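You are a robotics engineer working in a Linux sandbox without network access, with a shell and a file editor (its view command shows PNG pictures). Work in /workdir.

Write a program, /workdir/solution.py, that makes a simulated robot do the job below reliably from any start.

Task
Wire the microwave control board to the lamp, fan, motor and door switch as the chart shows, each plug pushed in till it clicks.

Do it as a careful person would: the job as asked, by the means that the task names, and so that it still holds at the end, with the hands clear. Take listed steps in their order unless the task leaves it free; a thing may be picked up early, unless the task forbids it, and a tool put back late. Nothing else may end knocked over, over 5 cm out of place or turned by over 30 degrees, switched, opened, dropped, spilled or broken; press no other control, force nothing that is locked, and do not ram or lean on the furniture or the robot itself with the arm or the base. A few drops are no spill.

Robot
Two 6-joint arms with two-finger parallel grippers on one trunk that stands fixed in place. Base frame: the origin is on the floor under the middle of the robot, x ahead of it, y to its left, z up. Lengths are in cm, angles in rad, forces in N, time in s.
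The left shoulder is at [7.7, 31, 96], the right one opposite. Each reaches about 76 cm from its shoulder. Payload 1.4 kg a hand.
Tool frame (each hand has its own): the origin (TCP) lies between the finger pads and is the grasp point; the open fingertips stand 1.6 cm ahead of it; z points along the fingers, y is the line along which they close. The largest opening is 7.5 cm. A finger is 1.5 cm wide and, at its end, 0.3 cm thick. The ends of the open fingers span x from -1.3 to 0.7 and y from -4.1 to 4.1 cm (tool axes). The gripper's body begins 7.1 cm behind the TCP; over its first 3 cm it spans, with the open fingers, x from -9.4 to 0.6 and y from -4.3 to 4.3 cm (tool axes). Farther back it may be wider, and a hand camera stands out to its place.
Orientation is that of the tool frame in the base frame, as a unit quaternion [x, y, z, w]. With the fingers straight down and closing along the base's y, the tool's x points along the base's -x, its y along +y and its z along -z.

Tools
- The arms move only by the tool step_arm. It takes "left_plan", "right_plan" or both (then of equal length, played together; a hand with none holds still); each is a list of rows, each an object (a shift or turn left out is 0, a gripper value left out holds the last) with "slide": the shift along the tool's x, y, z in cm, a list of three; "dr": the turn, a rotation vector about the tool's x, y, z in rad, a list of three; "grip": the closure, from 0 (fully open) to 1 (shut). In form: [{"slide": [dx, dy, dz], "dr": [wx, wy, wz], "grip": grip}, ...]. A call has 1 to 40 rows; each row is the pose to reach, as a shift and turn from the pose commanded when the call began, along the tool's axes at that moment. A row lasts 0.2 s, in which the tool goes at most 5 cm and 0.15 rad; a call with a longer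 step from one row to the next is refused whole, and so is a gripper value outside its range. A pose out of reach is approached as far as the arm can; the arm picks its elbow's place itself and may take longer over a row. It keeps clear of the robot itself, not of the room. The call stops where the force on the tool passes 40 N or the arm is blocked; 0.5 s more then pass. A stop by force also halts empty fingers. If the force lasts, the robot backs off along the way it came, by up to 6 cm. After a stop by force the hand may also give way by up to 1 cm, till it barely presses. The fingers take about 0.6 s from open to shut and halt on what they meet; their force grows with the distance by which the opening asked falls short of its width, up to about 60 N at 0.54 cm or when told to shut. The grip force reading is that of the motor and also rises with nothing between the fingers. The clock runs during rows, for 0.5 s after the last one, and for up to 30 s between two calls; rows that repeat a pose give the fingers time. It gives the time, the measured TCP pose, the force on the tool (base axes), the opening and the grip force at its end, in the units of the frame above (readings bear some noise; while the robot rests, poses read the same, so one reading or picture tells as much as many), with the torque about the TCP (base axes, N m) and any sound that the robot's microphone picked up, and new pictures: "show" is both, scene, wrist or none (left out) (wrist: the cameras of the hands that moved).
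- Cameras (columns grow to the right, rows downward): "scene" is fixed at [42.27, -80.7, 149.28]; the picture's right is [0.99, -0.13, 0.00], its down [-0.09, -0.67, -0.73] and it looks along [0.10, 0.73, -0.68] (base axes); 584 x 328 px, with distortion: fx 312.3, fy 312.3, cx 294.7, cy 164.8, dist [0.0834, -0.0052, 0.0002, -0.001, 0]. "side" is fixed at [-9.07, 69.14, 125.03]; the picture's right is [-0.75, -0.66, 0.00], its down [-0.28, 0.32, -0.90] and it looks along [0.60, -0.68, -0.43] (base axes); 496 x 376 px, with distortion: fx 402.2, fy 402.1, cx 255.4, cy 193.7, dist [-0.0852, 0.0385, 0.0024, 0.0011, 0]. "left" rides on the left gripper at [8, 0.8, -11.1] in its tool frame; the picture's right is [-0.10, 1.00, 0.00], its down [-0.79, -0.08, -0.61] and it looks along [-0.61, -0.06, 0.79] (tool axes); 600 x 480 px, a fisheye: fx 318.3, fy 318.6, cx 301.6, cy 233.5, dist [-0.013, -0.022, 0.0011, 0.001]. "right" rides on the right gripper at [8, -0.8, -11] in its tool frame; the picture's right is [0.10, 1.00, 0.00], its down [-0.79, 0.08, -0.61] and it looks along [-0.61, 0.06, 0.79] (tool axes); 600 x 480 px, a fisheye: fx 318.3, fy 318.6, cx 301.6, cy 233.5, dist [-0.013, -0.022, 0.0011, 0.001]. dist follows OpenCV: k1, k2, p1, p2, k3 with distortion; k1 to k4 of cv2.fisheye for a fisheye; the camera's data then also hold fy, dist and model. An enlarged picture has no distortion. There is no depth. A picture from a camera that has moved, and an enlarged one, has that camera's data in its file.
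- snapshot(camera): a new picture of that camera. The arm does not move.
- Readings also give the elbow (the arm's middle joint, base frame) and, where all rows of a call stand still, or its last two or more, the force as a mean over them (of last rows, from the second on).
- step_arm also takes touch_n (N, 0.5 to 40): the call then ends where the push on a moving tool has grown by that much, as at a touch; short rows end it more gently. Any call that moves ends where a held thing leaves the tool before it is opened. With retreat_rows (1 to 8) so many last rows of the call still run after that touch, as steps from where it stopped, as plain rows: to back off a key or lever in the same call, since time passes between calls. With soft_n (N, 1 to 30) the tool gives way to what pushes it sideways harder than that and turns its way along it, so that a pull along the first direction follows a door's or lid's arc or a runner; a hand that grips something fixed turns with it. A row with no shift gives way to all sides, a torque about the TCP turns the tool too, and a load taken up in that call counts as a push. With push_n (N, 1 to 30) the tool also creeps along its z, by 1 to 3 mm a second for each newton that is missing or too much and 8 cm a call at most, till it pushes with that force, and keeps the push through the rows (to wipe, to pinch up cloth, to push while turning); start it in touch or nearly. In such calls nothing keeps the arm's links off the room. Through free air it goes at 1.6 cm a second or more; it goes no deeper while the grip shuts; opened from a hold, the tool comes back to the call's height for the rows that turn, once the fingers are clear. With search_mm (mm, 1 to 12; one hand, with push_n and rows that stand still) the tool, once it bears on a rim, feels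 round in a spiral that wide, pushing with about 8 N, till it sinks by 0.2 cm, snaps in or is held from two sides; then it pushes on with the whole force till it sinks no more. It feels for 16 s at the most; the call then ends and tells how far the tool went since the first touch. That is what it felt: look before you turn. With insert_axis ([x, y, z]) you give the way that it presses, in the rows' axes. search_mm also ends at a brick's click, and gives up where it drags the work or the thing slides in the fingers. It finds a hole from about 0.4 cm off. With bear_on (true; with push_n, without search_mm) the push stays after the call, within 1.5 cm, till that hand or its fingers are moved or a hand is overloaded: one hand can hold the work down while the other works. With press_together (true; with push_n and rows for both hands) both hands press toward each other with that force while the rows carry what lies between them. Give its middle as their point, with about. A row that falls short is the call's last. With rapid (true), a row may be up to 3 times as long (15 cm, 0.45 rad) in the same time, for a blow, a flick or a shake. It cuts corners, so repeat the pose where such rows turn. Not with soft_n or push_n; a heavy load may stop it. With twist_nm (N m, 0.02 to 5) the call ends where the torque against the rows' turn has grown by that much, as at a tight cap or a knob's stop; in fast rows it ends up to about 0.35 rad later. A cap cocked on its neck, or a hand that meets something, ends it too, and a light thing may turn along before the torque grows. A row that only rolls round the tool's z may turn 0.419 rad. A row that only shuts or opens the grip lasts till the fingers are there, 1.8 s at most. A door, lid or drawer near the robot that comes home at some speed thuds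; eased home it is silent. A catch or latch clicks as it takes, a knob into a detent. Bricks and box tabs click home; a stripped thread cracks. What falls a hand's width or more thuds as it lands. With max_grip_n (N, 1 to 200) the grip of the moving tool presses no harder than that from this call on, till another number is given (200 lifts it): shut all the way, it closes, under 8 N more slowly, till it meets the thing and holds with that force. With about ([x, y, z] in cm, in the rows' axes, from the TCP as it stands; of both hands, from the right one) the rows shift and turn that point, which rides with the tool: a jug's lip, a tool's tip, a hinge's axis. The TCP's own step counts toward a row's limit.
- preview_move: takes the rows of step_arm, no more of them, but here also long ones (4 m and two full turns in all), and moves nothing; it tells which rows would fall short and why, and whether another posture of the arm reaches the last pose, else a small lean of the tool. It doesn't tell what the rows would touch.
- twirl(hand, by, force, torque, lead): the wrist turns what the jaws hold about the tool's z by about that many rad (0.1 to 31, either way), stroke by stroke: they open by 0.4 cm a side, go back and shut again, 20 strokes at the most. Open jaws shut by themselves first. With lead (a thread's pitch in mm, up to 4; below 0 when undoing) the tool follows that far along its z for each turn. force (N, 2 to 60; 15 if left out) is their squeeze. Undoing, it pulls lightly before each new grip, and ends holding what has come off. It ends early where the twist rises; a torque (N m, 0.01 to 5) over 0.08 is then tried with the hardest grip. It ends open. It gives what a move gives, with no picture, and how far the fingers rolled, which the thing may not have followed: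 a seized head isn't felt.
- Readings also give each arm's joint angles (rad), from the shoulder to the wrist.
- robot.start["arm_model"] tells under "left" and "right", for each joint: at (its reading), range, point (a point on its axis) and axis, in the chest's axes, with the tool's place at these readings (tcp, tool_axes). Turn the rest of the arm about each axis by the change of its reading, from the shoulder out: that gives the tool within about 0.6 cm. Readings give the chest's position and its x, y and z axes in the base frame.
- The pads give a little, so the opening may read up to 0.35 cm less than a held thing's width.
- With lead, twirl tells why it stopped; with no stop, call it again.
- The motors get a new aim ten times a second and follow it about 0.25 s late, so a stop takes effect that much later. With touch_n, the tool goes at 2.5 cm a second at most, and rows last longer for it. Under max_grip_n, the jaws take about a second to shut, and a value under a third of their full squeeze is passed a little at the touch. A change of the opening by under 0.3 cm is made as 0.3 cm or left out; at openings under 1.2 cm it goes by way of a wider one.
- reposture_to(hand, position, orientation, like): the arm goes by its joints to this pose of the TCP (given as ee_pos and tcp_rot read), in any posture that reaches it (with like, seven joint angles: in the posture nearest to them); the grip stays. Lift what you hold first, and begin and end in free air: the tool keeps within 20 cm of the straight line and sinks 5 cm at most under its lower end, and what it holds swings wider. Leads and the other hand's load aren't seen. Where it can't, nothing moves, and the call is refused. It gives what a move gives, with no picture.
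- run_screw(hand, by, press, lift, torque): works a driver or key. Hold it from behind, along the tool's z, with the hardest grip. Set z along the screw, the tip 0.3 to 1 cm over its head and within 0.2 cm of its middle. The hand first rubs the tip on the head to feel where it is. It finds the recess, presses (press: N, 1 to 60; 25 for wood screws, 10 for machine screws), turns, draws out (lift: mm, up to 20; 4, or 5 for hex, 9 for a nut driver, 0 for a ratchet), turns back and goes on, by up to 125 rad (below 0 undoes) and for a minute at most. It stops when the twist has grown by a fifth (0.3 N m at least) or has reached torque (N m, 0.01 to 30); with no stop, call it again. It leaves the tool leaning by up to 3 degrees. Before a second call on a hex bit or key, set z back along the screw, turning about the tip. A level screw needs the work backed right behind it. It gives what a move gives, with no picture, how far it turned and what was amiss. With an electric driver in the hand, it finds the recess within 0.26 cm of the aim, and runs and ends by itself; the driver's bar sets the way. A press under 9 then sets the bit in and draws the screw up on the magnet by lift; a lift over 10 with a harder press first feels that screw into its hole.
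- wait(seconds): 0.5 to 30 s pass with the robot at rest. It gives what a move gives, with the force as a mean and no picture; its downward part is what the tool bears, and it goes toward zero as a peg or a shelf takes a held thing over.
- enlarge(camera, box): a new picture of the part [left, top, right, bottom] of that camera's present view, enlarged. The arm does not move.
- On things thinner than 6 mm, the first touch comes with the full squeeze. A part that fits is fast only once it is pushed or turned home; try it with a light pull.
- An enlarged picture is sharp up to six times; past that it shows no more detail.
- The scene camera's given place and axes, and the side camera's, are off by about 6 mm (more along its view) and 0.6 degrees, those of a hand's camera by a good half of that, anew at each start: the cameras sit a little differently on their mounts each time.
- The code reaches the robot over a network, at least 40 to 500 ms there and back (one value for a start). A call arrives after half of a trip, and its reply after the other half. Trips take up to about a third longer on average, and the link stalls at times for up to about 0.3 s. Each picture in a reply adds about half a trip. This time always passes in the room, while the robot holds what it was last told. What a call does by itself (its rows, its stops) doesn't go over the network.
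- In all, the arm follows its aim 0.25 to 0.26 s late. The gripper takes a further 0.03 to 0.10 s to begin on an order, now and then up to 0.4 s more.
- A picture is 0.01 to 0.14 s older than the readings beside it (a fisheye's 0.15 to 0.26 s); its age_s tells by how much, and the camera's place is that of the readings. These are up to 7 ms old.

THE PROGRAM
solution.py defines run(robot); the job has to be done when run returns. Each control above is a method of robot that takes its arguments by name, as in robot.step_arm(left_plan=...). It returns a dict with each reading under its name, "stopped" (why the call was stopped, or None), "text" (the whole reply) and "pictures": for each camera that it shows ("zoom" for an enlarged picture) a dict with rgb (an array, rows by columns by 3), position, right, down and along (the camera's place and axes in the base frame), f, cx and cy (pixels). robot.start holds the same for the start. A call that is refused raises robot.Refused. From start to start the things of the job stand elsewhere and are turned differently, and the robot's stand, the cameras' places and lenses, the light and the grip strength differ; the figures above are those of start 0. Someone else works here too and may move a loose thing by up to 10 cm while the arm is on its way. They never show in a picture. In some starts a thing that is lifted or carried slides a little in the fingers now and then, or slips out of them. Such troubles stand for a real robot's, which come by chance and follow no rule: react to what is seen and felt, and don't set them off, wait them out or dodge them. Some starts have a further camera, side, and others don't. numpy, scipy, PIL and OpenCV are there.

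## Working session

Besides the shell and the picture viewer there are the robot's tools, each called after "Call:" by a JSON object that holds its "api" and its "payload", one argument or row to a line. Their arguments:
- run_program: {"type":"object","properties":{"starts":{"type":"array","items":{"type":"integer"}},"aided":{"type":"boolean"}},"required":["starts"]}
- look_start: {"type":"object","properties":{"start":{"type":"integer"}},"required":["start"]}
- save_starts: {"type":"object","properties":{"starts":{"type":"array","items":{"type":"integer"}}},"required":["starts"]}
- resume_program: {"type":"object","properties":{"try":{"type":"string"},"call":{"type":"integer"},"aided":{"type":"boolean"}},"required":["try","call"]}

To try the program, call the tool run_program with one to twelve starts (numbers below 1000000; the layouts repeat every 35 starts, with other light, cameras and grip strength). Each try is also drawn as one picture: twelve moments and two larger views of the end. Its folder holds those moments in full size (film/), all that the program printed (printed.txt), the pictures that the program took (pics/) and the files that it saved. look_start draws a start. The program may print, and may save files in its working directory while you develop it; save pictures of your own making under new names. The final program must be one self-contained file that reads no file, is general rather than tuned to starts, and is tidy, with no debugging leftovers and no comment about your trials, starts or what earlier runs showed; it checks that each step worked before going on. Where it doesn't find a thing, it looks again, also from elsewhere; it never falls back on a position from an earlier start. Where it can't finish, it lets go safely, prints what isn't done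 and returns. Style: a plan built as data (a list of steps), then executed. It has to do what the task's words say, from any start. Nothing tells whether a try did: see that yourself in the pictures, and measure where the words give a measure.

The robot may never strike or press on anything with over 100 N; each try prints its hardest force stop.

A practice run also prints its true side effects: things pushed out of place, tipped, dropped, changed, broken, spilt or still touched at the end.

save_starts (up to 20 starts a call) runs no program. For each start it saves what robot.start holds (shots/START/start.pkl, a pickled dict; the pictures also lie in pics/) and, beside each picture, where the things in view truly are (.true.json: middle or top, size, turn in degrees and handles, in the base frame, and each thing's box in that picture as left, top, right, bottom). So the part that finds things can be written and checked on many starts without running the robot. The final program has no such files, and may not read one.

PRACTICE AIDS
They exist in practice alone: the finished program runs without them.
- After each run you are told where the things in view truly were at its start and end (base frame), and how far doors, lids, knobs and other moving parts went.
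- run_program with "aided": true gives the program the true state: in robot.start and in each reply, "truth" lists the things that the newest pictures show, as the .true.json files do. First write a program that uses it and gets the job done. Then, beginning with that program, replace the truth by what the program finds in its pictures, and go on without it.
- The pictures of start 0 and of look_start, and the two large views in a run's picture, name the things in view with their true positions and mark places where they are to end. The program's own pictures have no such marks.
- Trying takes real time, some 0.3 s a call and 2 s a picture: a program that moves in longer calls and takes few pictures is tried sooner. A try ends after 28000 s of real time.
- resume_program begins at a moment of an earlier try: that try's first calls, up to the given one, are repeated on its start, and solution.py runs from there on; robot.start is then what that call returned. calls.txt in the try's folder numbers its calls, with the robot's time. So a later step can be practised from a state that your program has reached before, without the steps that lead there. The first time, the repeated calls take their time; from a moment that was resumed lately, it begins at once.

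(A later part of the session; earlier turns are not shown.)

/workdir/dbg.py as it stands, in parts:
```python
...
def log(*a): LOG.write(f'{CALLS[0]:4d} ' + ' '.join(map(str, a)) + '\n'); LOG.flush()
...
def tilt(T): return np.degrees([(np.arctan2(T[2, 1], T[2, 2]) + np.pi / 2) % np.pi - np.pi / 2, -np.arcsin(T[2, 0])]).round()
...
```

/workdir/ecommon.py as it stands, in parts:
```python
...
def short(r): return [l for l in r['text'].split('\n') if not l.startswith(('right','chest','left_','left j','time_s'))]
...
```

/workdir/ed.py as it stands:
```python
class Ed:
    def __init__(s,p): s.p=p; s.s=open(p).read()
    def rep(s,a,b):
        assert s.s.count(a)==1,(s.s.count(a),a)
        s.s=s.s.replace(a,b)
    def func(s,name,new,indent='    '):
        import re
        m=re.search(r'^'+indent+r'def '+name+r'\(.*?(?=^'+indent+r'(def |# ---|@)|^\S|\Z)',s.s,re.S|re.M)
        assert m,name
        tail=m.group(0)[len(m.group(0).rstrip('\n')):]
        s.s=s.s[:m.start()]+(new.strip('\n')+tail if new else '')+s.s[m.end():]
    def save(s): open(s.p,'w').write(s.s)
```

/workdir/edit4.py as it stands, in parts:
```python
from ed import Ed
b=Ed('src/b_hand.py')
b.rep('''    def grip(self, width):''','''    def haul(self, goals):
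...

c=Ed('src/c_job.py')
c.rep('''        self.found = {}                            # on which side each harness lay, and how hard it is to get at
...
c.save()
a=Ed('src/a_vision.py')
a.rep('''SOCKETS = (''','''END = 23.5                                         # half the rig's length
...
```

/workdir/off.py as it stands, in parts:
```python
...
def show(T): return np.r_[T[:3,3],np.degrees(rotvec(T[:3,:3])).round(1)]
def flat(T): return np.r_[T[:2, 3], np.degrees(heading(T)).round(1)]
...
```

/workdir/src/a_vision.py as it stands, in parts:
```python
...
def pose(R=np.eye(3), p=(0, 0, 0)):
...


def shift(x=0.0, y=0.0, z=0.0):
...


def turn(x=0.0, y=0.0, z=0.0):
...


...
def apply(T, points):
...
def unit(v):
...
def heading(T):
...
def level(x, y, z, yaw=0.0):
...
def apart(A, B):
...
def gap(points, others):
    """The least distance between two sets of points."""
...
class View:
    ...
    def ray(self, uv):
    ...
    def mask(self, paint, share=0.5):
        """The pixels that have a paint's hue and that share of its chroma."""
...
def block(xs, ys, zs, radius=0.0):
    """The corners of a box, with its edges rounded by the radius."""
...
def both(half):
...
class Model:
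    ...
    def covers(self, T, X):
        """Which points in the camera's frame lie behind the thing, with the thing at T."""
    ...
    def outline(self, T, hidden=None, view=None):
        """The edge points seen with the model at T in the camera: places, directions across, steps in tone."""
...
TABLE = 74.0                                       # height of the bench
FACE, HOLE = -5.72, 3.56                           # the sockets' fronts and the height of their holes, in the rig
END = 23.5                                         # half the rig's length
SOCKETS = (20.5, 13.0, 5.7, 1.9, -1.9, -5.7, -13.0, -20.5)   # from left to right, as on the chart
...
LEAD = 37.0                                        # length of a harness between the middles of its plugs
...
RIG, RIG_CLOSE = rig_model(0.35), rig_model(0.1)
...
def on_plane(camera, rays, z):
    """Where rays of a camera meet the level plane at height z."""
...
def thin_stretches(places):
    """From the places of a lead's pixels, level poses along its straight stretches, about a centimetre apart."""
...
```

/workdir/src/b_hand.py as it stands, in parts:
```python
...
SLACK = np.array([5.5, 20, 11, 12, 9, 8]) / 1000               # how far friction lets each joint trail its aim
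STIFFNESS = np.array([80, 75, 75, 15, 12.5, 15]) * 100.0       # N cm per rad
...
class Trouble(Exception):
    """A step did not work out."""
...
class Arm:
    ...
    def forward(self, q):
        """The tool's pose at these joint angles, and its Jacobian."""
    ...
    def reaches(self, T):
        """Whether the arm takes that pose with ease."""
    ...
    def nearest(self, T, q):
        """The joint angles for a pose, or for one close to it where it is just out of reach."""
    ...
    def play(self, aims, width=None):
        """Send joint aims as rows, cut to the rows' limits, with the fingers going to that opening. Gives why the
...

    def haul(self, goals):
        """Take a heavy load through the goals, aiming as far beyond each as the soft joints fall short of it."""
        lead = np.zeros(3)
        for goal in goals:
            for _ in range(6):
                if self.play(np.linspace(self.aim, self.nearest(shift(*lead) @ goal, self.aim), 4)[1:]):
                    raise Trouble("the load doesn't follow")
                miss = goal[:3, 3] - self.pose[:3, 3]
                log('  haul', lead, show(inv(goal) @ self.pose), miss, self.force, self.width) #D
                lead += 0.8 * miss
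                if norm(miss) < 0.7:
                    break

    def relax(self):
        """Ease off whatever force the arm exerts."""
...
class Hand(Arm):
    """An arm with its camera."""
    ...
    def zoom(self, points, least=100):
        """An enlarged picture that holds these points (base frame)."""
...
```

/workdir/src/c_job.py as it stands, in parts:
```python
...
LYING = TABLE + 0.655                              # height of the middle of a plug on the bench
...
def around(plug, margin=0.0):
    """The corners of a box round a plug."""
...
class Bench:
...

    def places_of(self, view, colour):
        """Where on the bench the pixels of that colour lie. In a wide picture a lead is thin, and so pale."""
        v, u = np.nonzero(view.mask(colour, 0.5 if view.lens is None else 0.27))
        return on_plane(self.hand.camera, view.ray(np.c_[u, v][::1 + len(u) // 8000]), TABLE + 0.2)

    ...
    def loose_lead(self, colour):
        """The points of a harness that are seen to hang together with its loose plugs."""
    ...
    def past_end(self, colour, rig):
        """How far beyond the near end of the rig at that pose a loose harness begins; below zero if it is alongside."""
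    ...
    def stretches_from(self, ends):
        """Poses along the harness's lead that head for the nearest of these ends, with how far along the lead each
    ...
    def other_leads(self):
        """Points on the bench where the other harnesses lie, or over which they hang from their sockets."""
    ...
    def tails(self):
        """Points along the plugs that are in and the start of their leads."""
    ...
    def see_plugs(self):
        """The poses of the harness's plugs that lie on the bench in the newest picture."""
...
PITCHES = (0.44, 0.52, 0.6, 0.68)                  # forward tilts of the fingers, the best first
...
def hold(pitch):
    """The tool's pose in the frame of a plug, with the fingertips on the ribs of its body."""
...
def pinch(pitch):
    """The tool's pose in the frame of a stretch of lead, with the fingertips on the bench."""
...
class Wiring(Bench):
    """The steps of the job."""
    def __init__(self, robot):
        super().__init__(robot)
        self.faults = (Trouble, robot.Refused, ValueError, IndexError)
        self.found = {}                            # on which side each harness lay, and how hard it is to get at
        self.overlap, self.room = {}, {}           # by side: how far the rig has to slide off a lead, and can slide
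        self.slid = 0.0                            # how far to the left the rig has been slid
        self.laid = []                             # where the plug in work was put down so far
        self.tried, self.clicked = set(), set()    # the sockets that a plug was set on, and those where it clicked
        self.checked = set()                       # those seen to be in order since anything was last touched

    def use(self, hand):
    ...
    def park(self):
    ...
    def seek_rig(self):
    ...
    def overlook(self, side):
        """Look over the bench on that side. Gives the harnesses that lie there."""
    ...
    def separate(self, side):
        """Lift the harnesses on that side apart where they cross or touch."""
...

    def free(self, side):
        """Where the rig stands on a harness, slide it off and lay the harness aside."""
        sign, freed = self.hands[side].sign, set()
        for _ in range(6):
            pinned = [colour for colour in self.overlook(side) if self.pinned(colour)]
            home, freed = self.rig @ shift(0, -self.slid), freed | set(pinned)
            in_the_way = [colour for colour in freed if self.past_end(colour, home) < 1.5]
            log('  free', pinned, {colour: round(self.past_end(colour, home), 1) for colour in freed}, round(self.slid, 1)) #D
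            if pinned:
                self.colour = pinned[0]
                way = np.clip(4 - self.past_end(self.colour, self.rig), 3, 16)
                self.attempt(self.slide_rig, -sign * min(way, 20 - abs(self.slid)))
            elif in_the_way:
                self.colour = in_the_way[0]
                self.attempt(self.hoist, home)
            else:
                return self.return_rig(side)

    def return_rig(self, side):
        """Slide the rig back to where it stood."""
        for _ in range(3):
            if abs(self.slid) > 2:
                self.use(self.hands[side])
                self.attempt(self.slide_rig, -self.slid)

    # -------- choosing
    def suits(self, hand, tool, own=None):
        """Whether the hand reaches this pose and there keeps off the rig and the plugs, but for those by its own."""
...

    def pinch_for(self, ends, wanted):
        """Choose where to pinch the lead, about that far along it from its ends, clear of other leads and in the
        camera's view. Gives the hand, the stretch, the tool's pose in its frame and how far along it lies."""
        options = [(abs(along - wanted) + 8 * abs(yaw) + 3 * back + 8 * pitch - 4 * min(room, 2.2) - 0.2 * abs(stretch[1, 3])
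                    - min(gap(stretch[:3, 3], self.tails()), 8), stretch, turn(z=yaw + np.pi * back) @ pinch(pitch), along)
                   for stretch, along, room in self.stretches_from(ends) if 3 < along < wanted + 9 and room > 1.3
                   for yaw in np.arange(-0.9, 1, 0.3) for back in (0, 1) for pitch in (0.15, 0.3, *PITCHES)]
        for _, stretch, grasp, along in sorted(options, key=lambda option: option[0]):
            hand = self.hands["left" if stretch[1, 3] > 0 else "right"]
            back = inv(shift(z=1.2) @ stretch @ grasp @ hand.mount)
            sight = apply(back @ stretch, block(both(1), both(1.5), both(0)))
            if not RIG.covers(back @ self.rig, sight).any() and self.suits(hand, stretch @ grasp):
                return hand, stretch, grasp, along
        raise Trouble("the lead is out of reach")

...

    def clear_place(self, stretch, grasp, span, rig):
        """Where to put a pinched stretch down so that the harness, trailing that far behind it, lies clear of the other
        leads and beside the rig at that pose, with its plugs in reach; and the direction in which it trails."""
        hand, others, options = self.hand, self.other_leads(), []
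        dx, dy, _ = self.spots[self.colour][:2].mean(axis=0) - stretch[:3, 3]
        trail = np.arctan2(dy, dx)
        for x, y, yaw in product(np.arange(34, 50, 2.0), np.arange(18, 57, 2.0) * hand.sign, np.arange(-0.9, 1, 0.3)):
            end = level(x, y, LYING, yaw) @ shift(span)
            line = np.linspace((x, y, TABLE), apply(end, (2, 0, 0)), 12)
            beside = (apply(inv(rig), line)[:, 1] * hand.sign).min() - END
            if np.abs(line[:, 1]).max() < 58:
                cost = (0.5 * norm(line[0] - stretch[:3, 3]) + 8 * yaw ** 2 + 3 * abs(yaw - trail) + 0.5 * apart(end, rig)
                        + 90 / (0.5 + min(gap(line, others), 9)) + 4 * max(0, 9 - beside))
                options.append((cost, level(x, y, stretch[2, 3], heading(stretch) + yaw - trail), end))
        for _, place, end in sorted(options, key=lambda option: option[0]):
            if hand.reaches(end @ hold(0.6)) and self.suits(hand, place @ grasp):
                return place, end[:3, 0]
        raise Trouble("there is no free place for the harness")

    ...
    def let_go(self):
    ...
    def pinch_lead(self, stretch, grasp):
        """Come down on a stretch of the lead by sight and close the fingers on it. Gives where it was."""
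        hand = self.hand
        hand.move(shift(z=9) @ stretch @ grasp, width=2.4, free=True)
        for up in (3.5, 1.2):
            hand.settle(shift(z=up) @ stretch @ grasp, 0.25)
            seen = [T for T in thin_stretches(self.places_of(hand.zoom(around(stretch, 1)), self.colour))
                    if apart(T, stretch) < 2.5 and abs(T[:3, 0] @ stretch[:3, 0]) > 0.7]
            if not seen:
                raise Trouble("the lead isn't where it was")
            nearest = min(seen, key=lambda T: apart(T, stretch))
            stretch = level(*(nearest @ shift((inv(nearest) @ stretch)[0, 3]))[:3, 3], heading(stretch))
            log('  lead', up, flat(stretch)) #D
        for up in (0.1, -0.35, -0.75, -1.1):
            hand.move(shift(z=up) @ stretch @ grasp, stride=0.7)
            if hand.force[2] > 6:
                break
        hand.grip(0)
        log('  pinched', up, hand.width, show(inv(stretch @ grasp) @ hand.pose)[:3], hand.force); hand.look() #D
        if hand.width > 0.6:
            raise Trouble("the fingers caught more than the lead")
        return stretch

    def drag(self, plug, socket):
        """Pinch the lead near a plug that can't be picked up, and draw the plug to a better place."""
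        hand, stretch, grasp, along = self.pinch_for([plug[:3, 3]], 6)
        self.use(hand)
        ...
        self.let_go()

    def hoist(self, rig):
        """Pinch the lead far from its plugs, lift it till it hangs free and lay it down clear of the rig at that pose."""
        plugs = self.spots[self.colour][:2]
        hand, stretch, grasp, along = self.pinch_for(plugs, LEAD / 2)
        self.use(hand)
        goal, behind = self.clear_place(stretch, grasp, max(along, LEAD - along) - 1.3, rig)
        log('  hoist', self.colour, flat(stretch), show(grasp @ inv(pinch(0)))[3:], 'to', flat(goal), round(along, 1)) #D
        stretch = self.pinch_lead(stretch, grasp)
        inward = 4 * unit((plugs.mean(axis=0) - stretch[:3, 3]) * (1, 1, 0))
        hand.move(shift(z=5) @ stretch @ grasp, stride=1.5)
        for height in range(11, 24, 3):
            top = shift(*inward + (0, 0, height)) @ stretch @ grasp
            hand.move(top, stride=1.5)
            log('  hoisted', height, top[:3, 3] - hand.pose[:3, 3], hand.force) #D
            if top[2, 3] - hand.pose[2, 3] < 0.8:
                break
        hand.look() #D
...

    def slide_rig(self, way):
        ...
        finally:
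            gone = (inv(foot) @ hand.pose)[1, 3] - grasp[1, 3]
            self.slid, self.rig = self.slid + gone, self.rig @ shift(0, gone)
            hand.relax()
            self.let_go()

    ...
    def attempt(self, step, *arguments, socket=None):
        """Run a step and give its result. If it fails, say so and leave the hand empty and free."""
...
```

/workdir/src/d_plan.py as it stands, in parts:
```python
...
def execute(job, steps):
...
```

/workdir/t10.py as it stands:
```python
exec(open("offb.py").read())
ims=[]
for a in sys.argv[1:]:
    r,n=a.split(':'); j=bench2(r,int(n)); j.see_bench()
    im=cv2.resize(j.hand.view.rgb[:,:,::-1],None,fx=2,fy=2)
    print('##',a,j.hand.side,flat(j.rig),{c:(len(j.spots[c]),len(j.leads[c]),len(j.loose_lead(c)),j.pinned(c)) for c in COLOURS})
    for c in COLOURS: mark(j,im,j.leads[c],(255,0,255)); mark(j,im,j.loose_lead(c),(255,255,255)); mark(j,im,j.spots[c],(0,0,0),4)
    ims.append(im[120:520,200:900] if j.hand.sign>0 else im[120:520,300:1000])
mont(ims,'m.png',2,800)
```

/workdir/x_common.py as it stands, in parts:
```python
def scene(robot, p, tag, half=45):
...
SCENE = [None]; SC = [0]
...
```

```bash
cd /workdir && grep -B4 '\*\*' runs/033_start23/log.txt | sed -E 's/ +/ /g' | cut -c1-150; grep haul runs/033_start33/log.txt | sed -E 's/ +/ /g' | awk 'NR%3==0' | cut -c1-150
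```

```text
 116 haul [ 2.01 -2.19 3.46] [-0.13 1.99 0.06 -4.2 8.1 0.5 ] [-0.12 -1.99 -0.08] [-9.7 14.6 -9.4] 2.52
 117 haul [ 1.91 -3.78 3.39] [ 0.02 1.83 0.04 -6.6 9. 1. ] [ 0.02 -1.83 -0.03] [-9. 16.8 -7.7] 2.59
 118 haul [ 1.93 -5.25 3.37] [ 0.26 1.65 0.26 -9.3 10.1 2.1 ] [ 0.14 -1.66 0.28] [-12.1 19.8 -9. ] 2.73
 119 haul [ 2.05 -6.58 3.59] [ -0.12 0.91 0.32 -10.5 10.4 2.6 ] [-0.24 -0.92 0.2 ] [-9. 16.5 -7. ] 2.76
 120 ** step_arm stopped in row 3 (left hand): the arm was blocked; the commanded pose is now the measured one 
--
 145 haul [ 1.79 -5.75 3.4 ] [ 0.08 1.05 0.12 -9.4 9.7 1.8 ] [ 0.04 -1.06 0.09] [-9.5 19.7 -8.3] 2.73
 146 haul [ 1.83 -6.6 3.47] [ 0.84 1.51 0.31 -10.4 9.4 2.4 ] [ 0.66 -1.53 0.56] [-10. 21.4 -10. ] 2.8
 147 haul [ 2.35 -7.82 3.92] [ 1. 1.01 0.27 -10.3 9.3 2.3 ] [ 0.81 -1.03 0.62] [ 0.8 11.5 -4.2] 2.8
 148 haul [ 3. -8.64 4.41] [ 0.99 0.98 0.27 -10.3 9.3 2.3 ] [ 0.8 -1. 0.62] [-7. 17.5 -6.3] 2.8
 149 ** step_arm stopped in row 3 (left hand): the arm was blocked; the commanded pose is now the measured one 
--
 179 haul [ 3.19 -8.26 4.33] [ 0.7 0.5 0.21 -8.9 6.2 0.9 ] [ 0.59 -0.48 0.46] [-9.2 17.6 -8.8] 2.69
 180 haul [ 3.66 -8.64 4.7 ] [ 0.61 0.21 0.21 -8.6 5.8 0.9 ] [ 0.49 -0.19 0.43] [-3.4 14.4 -7.4] 2.66
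 181 haul [ 4.05 -8.79 5.04] [ 0.14 0.02 -0.69 -10. 6.1 1.3 ] [ 0.4 -0. -0.58] [-0.1 9.4 -8. ] 2.66
 182 haul [ 4.37 -8.79 4.57] [-0.04 -0.33 -0.38 -9. 5.5 1.1 ] [ 0.09 0.33 -0.36] [-5.1 13.8 -5.9] 2.62
 183 ** step_arm stopped in row 3 (left hand): the arm was blocked; the commanded pose is now the measured one 
 27 haul [-0.12 0.18 1.52] [ 0.51 -0.07 0.75 -0.7 0.4 0.7 ] [0.12 0.12 0.89] [-0.2 -0.1 -8.3] 2.38
 30 haul [1.69 0.4 3.31] [ 0.93 -0.01 -0.25 0.2 5.7 1.6 ] [0.93 0.17 0.17] [ -6.5 -2. -11.2] 2.38
 33 haul [2.33 2.17 3.56] [ 0.03 -1.8 -0.03 2.7 7.9 0.7 ] [-0.25 1.78 -0.11] [ -8.2 -11.6 -9.1] 2.44
 36 haul [2.01 6.06 3.19] [ 0.04 -1.36 0. 7.1 9.9 -0.2 ] [-0.18 1.35 -0.05] [ -8.5 -19.8 -7.5] 2.58
 39 haul [1.38 9.13 3.42] [-0.18 0.08 0.21 11.1 10.6 -1.2 ] [-0.24 -0.12 0.12] [ -8.2 -21.2 -9. ] 2.74
 42 haul [1.43 8.79 3.87] [-0.09 0.59 -0.79 13.9 10.5 -1.7 ] [ 0.35 -0.55 -0.75] [ 5.9 -6.6 -0.8] 2.74
 45 haul [2.22 7.58 2.15] [-0.09 0.47 -0.69 13. 10.3 -1.7 ] [ 0.29 -0.43 -0.66] [ 4.2 -5.7 4. ] 2.69
 88 haul [0. 0. 0.] [ 0.4 -0.13 0.93 -1. -0.1 0.6 ] [-0.05 0.16 1.01] [-3.3 -2.2 -5.4] 2.38
 91 haul [0.46 0.35 2.29] [ 1.23 0.08 0.15 -0.2 3.5 1.7 ] [1.05 0.06 0.67] [ -4.7 -3. -10.7] 2.38
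 94 haul [2.26 0.6 3.26] [ 0.31 -0.09 0.37 -0.4 6.1 1. ] [0.11 0.13 0.46] [ -7.2 -4.2 -11.2] 2.38
 97 haul [ 2.07 -1.87 5.09] [ 0.4 1.36 1.3 -2.4 4.9 1.1 ] [-0.04 -1.3 1.42] [ 9.6 12.3 -14.1] 2.38
 100 haul [ 2.19 -2.39 6.67] [ 0.29 -0.98 -0.08 -2. 7.4 0.2 ] [0.18 1.01 0. ] [ 3.7 6.6 -16.4] 2.38
 103 haul [ 2.81 -0.26 5.75] [-0.29 -0.72 -1.11 -0.1 7.8 -0.7 ] [ 0.14 0.68 -1.17] [ -7.7 -2.3 -13.9] 2.38
 106 haul [ 2.7 -0.39 3.64] [-0.02 1.11 0.68 -1.8 6.4 -0.3 ] [-0.18 -1.1 0.67] [ 4. 6.1 -12.6] 2.38
 109 haul [ 2.31 -2.81 5.78] [ 0.35 0.52 0.73 -2.9 6.4 0.1 ] [ 0.06 -0.47 0.84] [ 9. 11.8 -14.2] 2.38
 112 haul [ 2.81 -2.74 6.4 ] [ 0.04 -0.32 -0.6 -1.7 7.4 -0.4 ] [ 0.25 0.33 -0.53] [ 2.1 8.3 -17.1] 2.38
 115 haul [ 2.96 -2.06 3.79] [-0.13 -0.24 -0.82 -1.2 6.7 -1.7 ] [ 0.21 0.26 -0.8 ] [-0.1 7.4 -8.6] 2.41
```

```bash
cd /workdir && cat > edit5.py <<'E'
from ed import Ed
b=Ed('src/b_hand.py')
b.func('push','''
    def pressing(self, q, forces):
        """The aims that lie so far off the joint angles q that the soft joints press with these forces."""
        leads = np.array(forces) @ self.forward(q)[1][:3] / STIFFNESS
        return q + leads + 0.8 * np.clip(1.5 * leads, -SLACK, SLACK)

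    def push(self, q, forces):
        self.play(self.pressing(q, forces))
''')
b.func('haul','''
    def haul(self, goals):
        """Take a heavy load through the goals, pressing ever harder while the hand falls short."""
        force = np.zeros(3)
        for goal in goals:
            for _ in range(6):
                if self.play(np.linspace(self.aim, self.pressing(self.nearest(goal, self.q), force), 4)[1:]):
                    raise Trouble("the load doesn't follow")
                miss = goal[:3, 3] - self.pose[:3, 3]
                log('  haul', force, show(inv(goal) @ self.pose)[3:], miss, self.force, self.width) #D
                force = np.clip(force + 2 * miss, -20, 20)
                if norm(miss) < 0.8:
                    break
''')
b.save()

a=Ed('src/a_vision.py')
a.func('trace','''
def trace(points, starts, bridge=2.5):
    """How far along a lead each of its points lies from the nearest start; inf where a gap wider than the bridge
    cuts it off from them."""
    if not len(points) or not len(starts):
        return np.full(len(points), np.inf)
    spans = cdist(points, points)
    linked = (spans < 1) | (minimum_spanning_tree(spans).toarray() > 0) & (spans < bridge)
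    return dijkstra(spans * linked, directed=False, indices=cdist(starts, points).argmin(axis=1), min_only=True)
''',indent='')
a.save()

c=Ed('src/c_job.py')
c.rep('''        self.slid = 0.0                            # how far to the left the rig has been slid
''','''        self.home = None                           # where the rig stood before it was slid
''')
c.func('places_of','''
    def places_of(self, view, colour, z=TABLE + 0.2):
        """Where at that height the pixels of that colour lie. In a wide picture a lead is thin, and so pale."""
        v, u = np.nonzero(view.mask(colour, 0.5 if view.lens is None else 0.27))
        return on_plane(self.hand.camera, view.ray(np.c_[u, v][::1 + len(u) // 8000]), z)
''')
c.func('pinned','''
    def lost_at_rig(self, colour):
        """Whether the lead of a loose harness is not seen whole, but ends at the rig's outline."""
        back, lead, plugs = inv(self.hand.camera), self.loose_lead(colour), self.spots[colour][:2]
        along = trace(lead[cdist(lead, plugs).min(axis=1, initial=99) > 2.5], plugs[:1], 1.3)
        steps = 0.7 * np.r_[np.eye(3)[:2], -np.eye(3)[:2]]
        return (along[along < LEAD].max(initial=0) < 0.7 * LEAD
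                and any(RIG.covers(back @ self.rig, apply(back, lead + step)).any() for step in steps))

    def draped(self, colour):
        """The stretches of a lead that lie on top of the rig's near end, as from stretches_from."""
        if not self.lost_at_rig(colour):
            return []
        top = self.rig @ shift(FACE + 1.5, self.hand.sign * SOCKETS[0], 4.8)
        places = self.places_of(self.hand.zoom(apply(top, block(both(4), both(6), both(0)))), colour, top[2, 3])
        return [(T, LEAD / 2, 2.2) for T in thin_stretches(places) if (np.abs(inv(top) @ T)[:2, 3] < (2.5, 3.5)).all()]

    def pinned(self, colour):
        """Whether a loose harness runs under the rig."""
        return self.lost_at_rig(colour) and len(self.draped(colour)) < 2
''')
c.func('free','''
    def free(self, side):
        """Where the rig stands on a harness, slide it off, lay the harness aside and slide the rig back."""
        freed = set()
        for _ in range(6):
            pinned = [colour for colour in self.overlook(side) if self.pinned(colour)]
            if pinned and self.home is None:
                self.home = self.rig
            freed.update(pinned)
            in_the_way = [colour for colour in freed if self.past_end(colour, self.home) < 1.5]
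            log('  free', pinned, {colour: round(self.past_end(colour, self.home), 1) for colour in freed}, round(self.slid(), 1)) #D
            if pinned and abs(self.slid()) < 16:
                self.colour = pinned[0]
                way = np.clip(4 - self.past_end(self.colour, self.rig), 3, 19 - abs(self.slid()))
                self.attempt(self.slide_rig, -self.hand.sign * way)
            elif in_the_way:
                self.colour = in_the_way[0]
                self.attempt(self.hoist, self.home)
            else:
                return self.return_rig()

    def slid(self):
        """How far to the left the rig has been slid."""
        return 0.0 if self.home is None else (inv(self.home) @ self.rig)[1, 3]
''')
c.func('return_rig','''
    def return_rig(self):
        """Draw the rig back to where it stood."""
        for _ in range(4):
            if abs(self.slid()) < 2:
                self.home = None
                return
            self.use(self.hands["left" if self.slid() < 0 else "right"])
            self.attempt(self.slide_rig, -self.slid())
            self.seek_rig()
        raise Trouble("the rig is not back in its place")
''')
c.rep('''            gone = (inv(foot) @ hand.pose)[1, 3] - grasp[1, 3]
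            self.slid, self.rig = self.slid + gone, self.rig @ shift(0, gone)
''','''            self.rig = self.rig @ shift(0, (inv(foot) @ hand.pose)[1, 3] - grasp[1, 3])
''')
c.func('pinch_for','''
    def pinch_for(self, stretches, wanted):
        """Choose where to pinch the lead, about that far along it from a plug, clear of other leads and in the
        camera's view. Gives the hand, the stretch, the tool's pose in its frame and how far along it lies."""
        options = [(abs(along - wanted) + 8 * abs(yaw) + 3 * back + 8 * pitch - 4 * min(room, 2.2) + 30 * (room < 1.3)
                    - 0.2 * abs(stretch[1, 3]) - min(gap(stretch[:3, 3], self.tails()), 8),
                    stretch, turn(z=yaw + np.pi * back) @ pinch(pitch), along)
                   for stretch, along, room in stretches if 3 < along < 26 and room > 0.8
                   for yaw in np.arange(-0.9, 1, 0.3) for back in (0, 1) for pitch in (0.15, 0.3, *PITCHES)]
        for _, stretch, grasp, along in sorted(options, key=lambda option: option[0]):
            hand = self.hands["left" if stretch[1, 3] > 0 else "right"]
            back = inv(shift(z=1.2) @ stretch @ grasp @ hand.mount)
            sight = apply(back @ stretch, block(both(1), both(1.5), both(0)))
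            if not RIG.covers(back @ self.rig, sight).any() and self.suits(hand, shift(z=0.4) @ stretch @ grasp):
                return hand, stretch, grasp, along
        raise Trouble("the lead is out of reach")
''')
c.rep("self.pinch_for([plug[:3, 3]], 6)","self.pinch_for(self.stretches_from([plug[:3, 3]]), 6)")
c.rep("thin_stretches(self.places_of(hand.zoom(around(stretch, 1)), self.colour))","thin_stretches(self.places_of(hand.zoom(around(stretch, 1)), self.colour, stretch[2, 3]))")
c.func('clear_place','''
    def clear_place(self, stretch, grasp, trail, span, rig):
        """Where to put down a pinched stretch, from which the harness trails that far in that direction, so that it
        lies clear of the other leads and beside the rig at that pose, with its plugs in reach; and how it trails there."""
        hand, others, options = self.hand, self.other_leads(), []
        for x, y, yaw in product(np.arange(34, 50, 2.0), np.arange(18, 57, 2.0) * hand.sign, np.arange(-0.9, 1, 0.3)):
            end, swing = level(x, y, LYING, yaw) @ shift(span), yaw - np.arctan2(trail[1], trail[0])
            line = np.linspace((x, y, TABLE), apply(end, (2, 0, 0)), 12)
            beside = (apply(inv(rig), line)[:, 1] * hand.sign).min() - END
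            if np.abs(line[:, 1]).max() < 58:
                cost = (0.2 * norm(line[0] - stretch[:3, 3]) + 8 * yaw ** 2 + 3 * abs(swing) + 0.6 * apart(end, rig)
                        + 90 / (0.5 + min(gap(line, others), 9)) + 4 * max(0, 9 - beside))
                options.append((cost, level(x, y, TABLE + 0.2, heading(stretch) + swing), end))
        for _, place, end in sorted(options, key=lambda option: option[0]):
            if hand.reaches(end @ hold(0.6)) and all(self.suits(hand, shift(*way) @ place @ grasp)
                                                     for way in ((0, 0, 0), 6 * end[:3, 0] + (0, 0, 14))):
                return place, end[:3, 0]
        raise Trouble("there is no free place for the harness")
''')
c.func('hoist','''
    def hoist(self, rig):
        """Pinch the lead far from its plugs, lift it till they hang free and lay it down clear of the rig at that pose."""
        plugs = self.spots[self.colour][:2]
        hand, stretch, grasp, along = self.pinch_for(self.draped(self.colour) or self.stretches_from(plugs), LEAD / 2)
        self.use(hand)
        trail = unit((plugs.mean(axis=0) - stretch[:3, 3]) * (1, 1, 0))
        goal, behind = self.clear_place(stretch, grasp, trail, max(along, LEAD - along) - 1.3, rig)
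        log('  hoist', self.colour, flat(stretch), show(grasp @ inv(pinch(0)))[3:], 'to', flat(goal), round(along, 1), 'plugs to', (goal[:3, 3] + 17.2 * behind)[:2]) #D
        stretch = self.pinch_lead(stretch, grasp)
        up = [shift(*ahead * trail + (0, 0, z)) @ stretch for ahead, z in ((0, 5), (4, 12), (5, 21))]
        down = [shift(*ahead * behind + (0, 0, z)) @ goal for ahead, z in ((8, 21), (9, 14), (5, 7), (0, 0.6))]
        hand.move(*(T @ grasp for T in up + down), stride=1.5)
        log('  landed', hand.width, show(inv(down[-1] @ grasp) @ hand.pose)[:3], hand.force) #D
        self.let_go()
''')
c.save()
E
python3 edit5.py; cat x_common.py > e35.py; cat >> e35.py <<'E'
def experiment(robot):
    job = Wiring(robot); SCENE[0] = robot.start['pictures']['scene']
    execute(job, [(name, dict(side=side)) for side in ("right", "left") for name in ("prepare", "note")])
    move = Hand.move
    def spy(hand, *goals, **k):
        if len(goals) != 7: return move(hand, *goals, **k)
        move(hand, *goals[:4], **k); scene(robot, hand.pose[:3, 3] - (0, 0, 10), 'hang', 60); move(hand, *goals[4:], **k)
    Hand.move = spy
    def report(side):
        for job.colour in job.overlook(side): log('==', job.colour, [(flat(p), tilt(p)) for p in job.see_plugs()])
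    for side in ('left', 'right'):
        if job.overlap[side]: job.free(side); report(side)
        for job.colour in job.overlook(side):
            if job.draped(job.colour): job.attempt(job.hoist, job.rig); report(side); break
        n = CALLS[0]; job.separate(side)
        if CALLS[0] > n + 10: report(side)
    job.park()
E
./build.sh e35.py; python3 t10.py 029_start77:15 029_start84:42 029_start95:42 029_start104:15 029_start83:7 029_start84:13
```

```text
1696 solution.py
## 029_start77:15 left [51.8   3.24  4.3 ] {'yellow': (2, 248, 129, True), 'blue': (1, 156, 147, False), 'green': (2, 102, 98, False), 'red': (2, 107, 100, False)}
## 029_start84:42 left [56.19  2.11  7.6 ] {'yellow': (2, 227, 130, True), 'blue': (2, 154, 150, False), 'green': (1, 65, 59, True), 'red': (0, 1, 0, False)}
## 029_start95:42 left [54.84  3.14  9.  ] {'yellow': (2, 319, 212, False), 'blue': (2, 135, 132, True), 'green': (2, 134, 115, True), 'red': (2, 219, 128, False)}
## 029_start104:15 left [54.9   3.37  9.8 ] {'yellow': (2, 222, 174, True), 'blue': (2, 122, 119, False), 'green': (2, 104, 86, True), 'red': (2, 109, 101, False)}
## 029_start83:7 right [52.47  8.32 -7.9 ] {'yellow': (2, 228, 216, True), 'blue': (2, 179, 175, False), 'green': (2, 294, 154, True), 'red': (2, 261, 193, False)}
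## 029_start84:13 right [54.14  1.53  6.3 ] {'yellow': (2, 247, 96, True), 'blue': (0, 5, 0, False), 'green': (2, 217, 186, False), 'red': (2, 240, 179, False)}
```

Call:
{"api": "run_program", "payload": {
  "starts": [7,14,23,13,32,16,24,30],
  "aided": true
}}

```text
start 7: the program ran to its end; ended at 289 s after 189 calls; force stops 0; side effects: none; picture: runs/034_start7/film.png
truly, at the start (base frame, cm): yellow harness lead middle [58.2, 18.9, 74.2]; yellow harness plug middle [67.4, 24.5, 74.6], turned -72.0 degrees; yellow harness plug middle [68.9, 19.9, 74.6], turned -72.0 degrees; blue harness lead middle [58.8, 40.8, 74.2]; blue harness plug middle [67.7, 46.9, 74.6], turned -68.0 degrees; blue harness plug middle [69.5, 42.5, 74.6], turned -68.0 degrees; red harness lead middle [60.5, -40.1, 74.2]; red harness plug middle [71.0, -37.9, 74.6], turned -91.0 degrees; red harness plug middle [70.9, -42.7, 74.6], turned -91.0 degrees; green harness lead middle [45.7, -32.3, 74.2]; green harness plug middle [55.1, -27.0, 74.6], turned -73.0 degrees; green harness plug middle [56.5, -31.6, 74.6], turned -73.0 degrees; test rig middle [51.6, 3.4, 77.7], turned -85.0 degrees
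truly, at the end (base frame, cm): yellow harness lead middle [35.2, 44.6, 75.4]; yellow harness plug middle [42.4, 49.9, 74.9], turned -174.0 degrees; yellow harness plug middle [44.1, 38.1, 74.6], turned 42.0 degrees; blue harness lead middle [58.8, 40.8, 74.2]; blue harness plug middle [67.7, 46.9, 74.6], turned -68.0 degrees; blue harness plug middle [69.5, 42.5, 74.6], turned -68.0 degrees; red harness lead middle [60.5, -40.1, 74.2]; red harness plug middle [71.0, -37.9, 74.6], turned -91.0 degrees; red harness plug middle [70.9, -42.7, 74.6], turned -91.0 degrees; green harness lead middle [45.7, -32.3, 74.2]; green harness plug middle [55.1, -27.0, 74.6], turned -73.0 degrees; green harness plug middle [56.5, -31.6, 74.6], turned -73.0 degrees
in 0 calls 188 troubles 4

start 14: the program ran to its end; ended at 272 s after 167 calls; force stops 0; side effects: none; picture: runs/034_start14/film.png
truly, at the start (base frame, cm): yellow harness lead middle [59.5, 20.9, 74.2]; yellow harness plug middle [68.6, 26.7, 74.6], turned -70.0 degrees; yellow harness plug middle [70.2, 22.2, 74.6], turned -70.0 degrees; blue harness lead middle [35.7, 45.9, 74.2]; blue harness plug middle [45.4, 41.4, 74.6], turned -128.0 degrees; blue harness plug middle [42.5, 37.6, 74.6], turned -128.0 degrees; red harness lead middle [41.2, -31.6, 74.4]; red harness plug middle [51.5, -28.6, 74.6], turned -87.0 degrees; red harness plug middle [51.8, -33.4, 74.6], turned -86.0 degrees; green harness lead middle [47.2, -27.8, 74.2]; green harness plug middle [57.5, -24.5, 74.6], turned -85.0 degrees; green harness plug middle [57.8, -29.3, 74.6], turned -85.0 degrees; test rig middle [54.8, 2.1, 77.7], turned -83.0 degrees
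truly, at the end (base frame, cm): yellow harness lead middle [47.1, 33.5, 75.4]; yellow harness plug middle [54.2, 39.7, 74.9], turned -97.0 degrees; yellow harness plug middle [56.9, 26.4, 74.7], turned 64.0 degrees; blue harness lead middle [35.7, 45.9, 74.2]; blue harness plug middle [45.4, 41.4, 74.6], turned -128.0 degrees; blue harness plug middle [42.5, 37.6, 74.6], turned -128.0 degrees; red harness lead middle [41.7, -31.4, 74.4]; red harness plug middle [51.9, -32.3, 74.6], turned -112.0 degrees; red harness plug middle [51.8, -34.5, 74.6], turned -98.0 degrees; green harness lead middle [49.2, -31.4, 74.2]; green harness plug middle [59.1, -36.6, 74.6], turned -132.0 degrees; green harness plug middle [56.9, -36.7, 74.6], turned -129.0 degrees
in 0 calls 166 troubles 5

start 23: the program ran to its end; ended at 98 s after 49 calls; force stops 0; side effects: none; picture: runs/034_start23/film.png
truly, at the start (base frame, cm): yellow harness lead middle [55.4, 17.5, 76.9]; yellow harness plug middle [64.7, 20.4, 74.6], turned -95.0 degrees; yellow harness plug middle [64.3, 15.6, 74.6], turned -95.0 degrees; blue harness lead middle [56.5, 30.0, 74.2]; blue harness plug middle [65.5, 35.9, 74.6], turned -69.0 degrees; blue harness plug middle [67.1, 31.4, 74.6], turned -69.0 degrees; red harness lead middle [56.6, -44.3, 74.2]; red harness plug middle [67.3, -42.8, 74.6], turned -95.0 degrees; red harness plug middle [66.8, -47.6, 74.6], turned -95.0 degrees; green harness lead middle [51.3, -37.1, 74.2]; green harness plug middle [59.7, -30.3, 74.6], turned -64.0 degrees; green harness plug middle [61.8, -34.6, 74.6], turned -64.0 degrees
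truly, at the end (base frame, cm): yellow harness lead middle [55.4, 17.5, 76.9]; yellow harness plug middle [64.7, 20.4, 74.6], turned -95.0 degrees; yellow harness plug middle [64.3, 15.6, 74.6], turned -95.0 degrees; blue harness lead middle [56.5, 30.0, 74.2]; blue harness plug middle [65.5, 35.9, 74.6], turned -69.0 degrees; blue harness plug middle [67.1, 31.4, 74.6], turned -69.0 degrees; red harness lead middle [56.6, -44.3, 74.2]; red harness plug middle [67.3, -42.8, 74.6], turned -95.0 degrees; red harness plug middle [66.8, -47.6, 74.6], turned -95.0 degrees; green harness lead middle [51.3, -37.1, 74.2]; green harness plug middle [59.7, -30.3, 74.6], turned -64.0 degrees; green harness plug middle [61.8, -34.6, 74.6], turned -64.0 degrees
in 0 calls 48 troubles 0

start 13: the program ran to its end; ended at 173 s after 112 calls; force stops 0; side effects: none; picture: runs/034_start13/film.png
truly, at the start (base frame, cm): yellow harness lead middle [65.2, 38.1, 74.2]; yellow harness plug middle [75.9, 37.3, 74.6], turned -107.0 degrees; yellow harness plug middle [74.5, 32.7, 74.6], turned -107.0 degrees; blue harness lead middle [53.0, 47.3, 74.2]; blue harness plug middle [62.6, 52.1, 74.6], turned -77.0 degrees; blue harness plug middle [63.7, 47.4, 74.6], turned -77.0 degrees; red harness lead middle [59.4, -23.7, 74.2]; red harness plug middle [69.1, -28.4, 74.6], turned -129.0 degrees; red harness plug middle [66.1, -32.1, 74.6], turned -129.0 degrees; green harness lead middle [50.8, -18.7, 74.3]; green harness plug middle [62.0, -19.3, 74.6], turned -106.0 degrees; green harness plug middle [59.8, -23.7, 74.7], turned -100.0 degrees
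truly, at the end (base frame, cm): yellow harness lead middle [65.2, 38.1, 74.2]; yellow harness plug middle [75.9, 37.3, 74.6], turned -107.0 degrees; yellow harness plug middle [74.5, 32.7, 74.6], turned -107.0 degrees; blue harness lead middle [53.0, 47.3, 74.2]; blue harness plug middle [62.6, 52.1, 74.6], turned -77.0 degrees; blue harness plug middle [63.7, 47.4, 74.6], turned -77.0 degrees; red harness lead middle [59.3, -23.8, 74.2]; red harness plug middle [69.1, -28.4, 74.6], turned -129.0 degrees; red harness plug middle [66.1, -32.1, 74.6], turned -128.0 degrees; green harness lead middle [32.4, -28.7, 75.9]; green harness plug middle [41.2, -23.8, 74.7], turned 120.0 degrees; green harness plug middle [38.2, -35.0, 75.0], turned -80.0 degrees
in 0 calls 111 troubles 2

start 32: the program ran to its end; ended at 377 s after 209 calls; force stops 0; side effects: none; picture: runs/034_start32/film.png
truly, at the start (base frame, cm): yellow harness lead middle [37.9, 17.7, 74.2]; yellow harness plug middle [45.0, 25.8, 74.7], turned -54.0 degrees; yellow harness plug middle [47.8, 21.9, 74.6], turned -54.0 degrees; blue harness lead middle [50.1, 26.5, 74.3]; blue harness plug middle [58.4, 26.5, 74.6], turned -70.0 degrees; blue harness plug middle [60.0, 21.9, 74.6], turned -70.0 degrees; red harness lead middle [43.2, -49.6, 74.2]; red harness plug middle [52.3, -43.9, 74.6], turned -71.0 degrees; red harness plug middle [53.9, -48.4, 74.6], turned -71.0 degrees; green harness lead middle [49.9, -34.1, 74.2]; green harness plug middle [60.3, -37.1, 74.6], turned -119.0 degrees; green harness plug middle [57.9, -41.3, 74.6], turned -119.0 degrees; test rig middle [53.2, -7.6, 77.7], turned -100.0 degrees
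truly, at the end (base frame, cm): yellow harness lead middle [37.9, 17.7, 74.2]; yellow harness plug middle [44.9, 25.9, 74.6], turned -53.0 degrees; yellow harness plug middle [47.8, 21.9, 74.6], turned -54.0 degrees; blue harness lead middle [47.4, 32.0, 74.5]; blue harness plug middle [54.7, 33.7, 74.6], turned -29.0 degrees; blue harness plug middle [52.4, 27.4, 74.7], turned -53.0 degrees; red harness lead middle [43.2, -49.6, 74.2]; red harness plug middle [52.3, -43.9, 74.6], turned -71.0 degrees; red harness plug middle [53.9, -48.4, 74.6], turned -71.0 degrees; green harness lead middle [35.5, -33.8, 74.3]; green harness plug middle [44.0, -35.7, 74.6], turned -145.0 degrees; green harness plug middle [43.8, -40.4, 74.6], turned -79.0 degrees
in 0 calls 201 troubles 1

start 16: the program ran to its end; ended at 83 s after 51 calls; force stops 0; side effects: none; picture: runs/034_start16/film.png
truly, at the start (base frame, cm): yellow harness lead middle [52.3, 24.6, 74.2]; yellow harness plug middle [63.0, 23.1, 74.6], turned -111.0 degrees; yellow harness plug middle [61.2, 18.6, 74.6], turned -111.0 degrees; blue harness lead middle [52.0, 34.6, 74.2]; blue harness plug middle [62.7, 35.7, 74.6], turned -97.0 degrees; blue harness plug middle [62.1, 31.0, 74.6], turned -97.0 degrees; red harness lead middle [42.6, -42.8, 74.2]; red harness plug middle [52.9, -46.0, 74.6], turned -120.0 degrees; red harness plug middle [50.5, -50.1, 74.6], turned -120.0 degrees; green harness lead middle [47.8, -44.3, 75.0]; green harness plug middle [56.9, -39.1, 74.6], turned -73.0 degrees; green harness plug middle [58.3, -43.6, 74.6], turned -73.0 degrees
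truly, at the end (base frame, cm): yellow harness lead middle [52.3, 24.6, 74.2]; yellow harness plug middle [63.0, 23.1, 74.6], turned -111.0 degrees; yellow harness plug middle [61.2, 18.6, 74.6], turned -111.0 degrees; blue harness lead middle [52.0, 34.6, 74.2]; blue harness plug middle [62.7, 35.7, 74.6], turned -97.0 degrees; blue harness plug middle [62.1, 31.0, 74.6], turned -97.0 degrees; red harness lead middle [42.6, -42.8, 74.2]; red harness plug middle [52.8, -46.0, 74.6], turned -116.0 degrees; red harness plug middle [50.5, -50.1, 74.6], turned -121.0 degrees; green harness lead middle [39.3, -53.4, 74.7]; green harness plug middle [46.3, -50.7, 74.6], turned -137.0 degrees; green harness plug middle [50.0, -61.2, 74.6], turned -119.0 degrees
in 0 calls 50 troubles 0

start 24: the program ran to its end; ended at 159 s after 91 calls; force stops 0; side effects: none; picture: runs/034_start24/film.png
truly, at the start (base frame, cm): yellow harness lead middle [39.9, 34.2, 74.3]; yellow harness plug middle [50.5, 34.5, 74.7], turned -103.0 degrees; yellow harness plug middle [50.1, 30.7, 74.6], turned -97.0 degrees; blue harness lead middle [47.5, 40.9, 74.4]; blue harness plug middle [55.1, 48.7, 74.6], turned -57.0 degrees; blue harness plug middle [57.4, 44.5, 74.6], turned -58.0 degrees; red harness lead middle [37.7, -32.3, 74.2]; red harness plug middle [48.3, -33.4, 74.6], turned -109.0 degrees; red harness plug middle [46.8, -38.0, 74.6], turned -109.0 degrees; green harness lead middle [43.7, -30.0, 74.4]; green harness plug middle [53.3, -26.7, 74.6], turned -73.0 degrees; green harness plug middle [54.7, -31.3, 74.6], turned -73.0 degrees; test rig middle [50.3, 2.4, 77.6], turned -90.0 degrees; wiring chart middle [70.1, 4.7, 87.3], turned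 -89.0 degrees
truly, at the end (base frame, cm): yellow harness lead middle [39.6, 30.6, 75.8]; yellow harness plug middle [44.5, 38.4, 74.7], turned -118.0 degrees; yellow harness plug middle [50.3, 28.3, 74.8], turned 11.0 degrees; blue harness lead middle [42.9, 50.6, 74.5]; blue harness plug middle [53.8, 50.9, 74.6], turned -108.0 degrees; blue harness plug middle [48.6, 44.4, 74.6], turned -160.0 degrees; red harness lead middle [37.6, -32.4, 74.2]; red harness plug middle [48.3, -33.6, 74.6], turned -107.0 degrees; red harness plug middle [46.8, -38.0, 74.6], turned -109.0 degrees; green harness lead middle [46.6, -50.7, 74.3]; green harness plug middle [50.6, -45.7, 74.6], turned 19.0 degrees; green harness plug middle [55.8, -50.8, 74.6], turned -45.0 degrees
in 0 calls 88 troubles 0

start 30: the program ran to its end; ended at 99 s after 53 calls; force stops 0; side effects: none; picture: runs/034_start30/film.png
truly, at the start (base frame, cm): yellow harness lead middle [51.5, 29.4, 74.2]; yellow harness plug middle [61.2, 34.0, 74.6], turned -77.0 degrees; yellow harness plug middle [62.2, 29.3, 74.6], turned -77.0 degrees; blue harness lead middle [42.8, 45.6, 74.2]; blue harness plug middle [53.3, 47.8, 74.6], turned -91.0 degrees; blue harness plug middle [53.2, 43.0, 74.6], turned -91.0 degrees; red harness lead middle [57.6, -30.3, 74.3]; red harness plug middle [67.2, -25.2, 74.6], turned -110.0 degrees; red harness plug middle [65.5, -29.7, 74.6], turned -110.0 degrees; green harness lead middle [44.0, -25.6, 74.2]; green harness plug middle [54.8, -25.1, 74.6], turned -100.0 degrees; green harness plug middle [53.9, -29.8, 74.7], turned -100.0 degrees
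truly, at the end (base frame, cm): yellow harness lead middle [51.5, 29.4, 74.2]; yellow harness plug middle [61.2, 34.0, 74.6], turned -77.0 degrees; yellow harness plug middle [62.2, 29.3, 74.6], turned -77.0 degrees; blue harness lead middle [42.8, 45.6, 74.2]; blue harness plug middle [53.3, 47.8, 74.6], turned -91.0 degrees; blue harness plug middle [53.2, 43.0, 74.6], turned -91.0 degrees; red harness lead middle [49.5, -40.3, 74.3]; red harness plug middle [58.9, -32.5, 74.6], turned -90.0 degrees; red harness plug middle [54.5, -45.0, 74.6], turned -171.0 degrees; green harness lead middle [44.0, -25.6, 74.2]; green harness plug middle [54.8, -25.1, 74.6], turned -100.0 degrees; green harness plug middle [53.9, -29.8, 74.7], turned -100.0 degrees
in 0 calls 52 troubles 0
```

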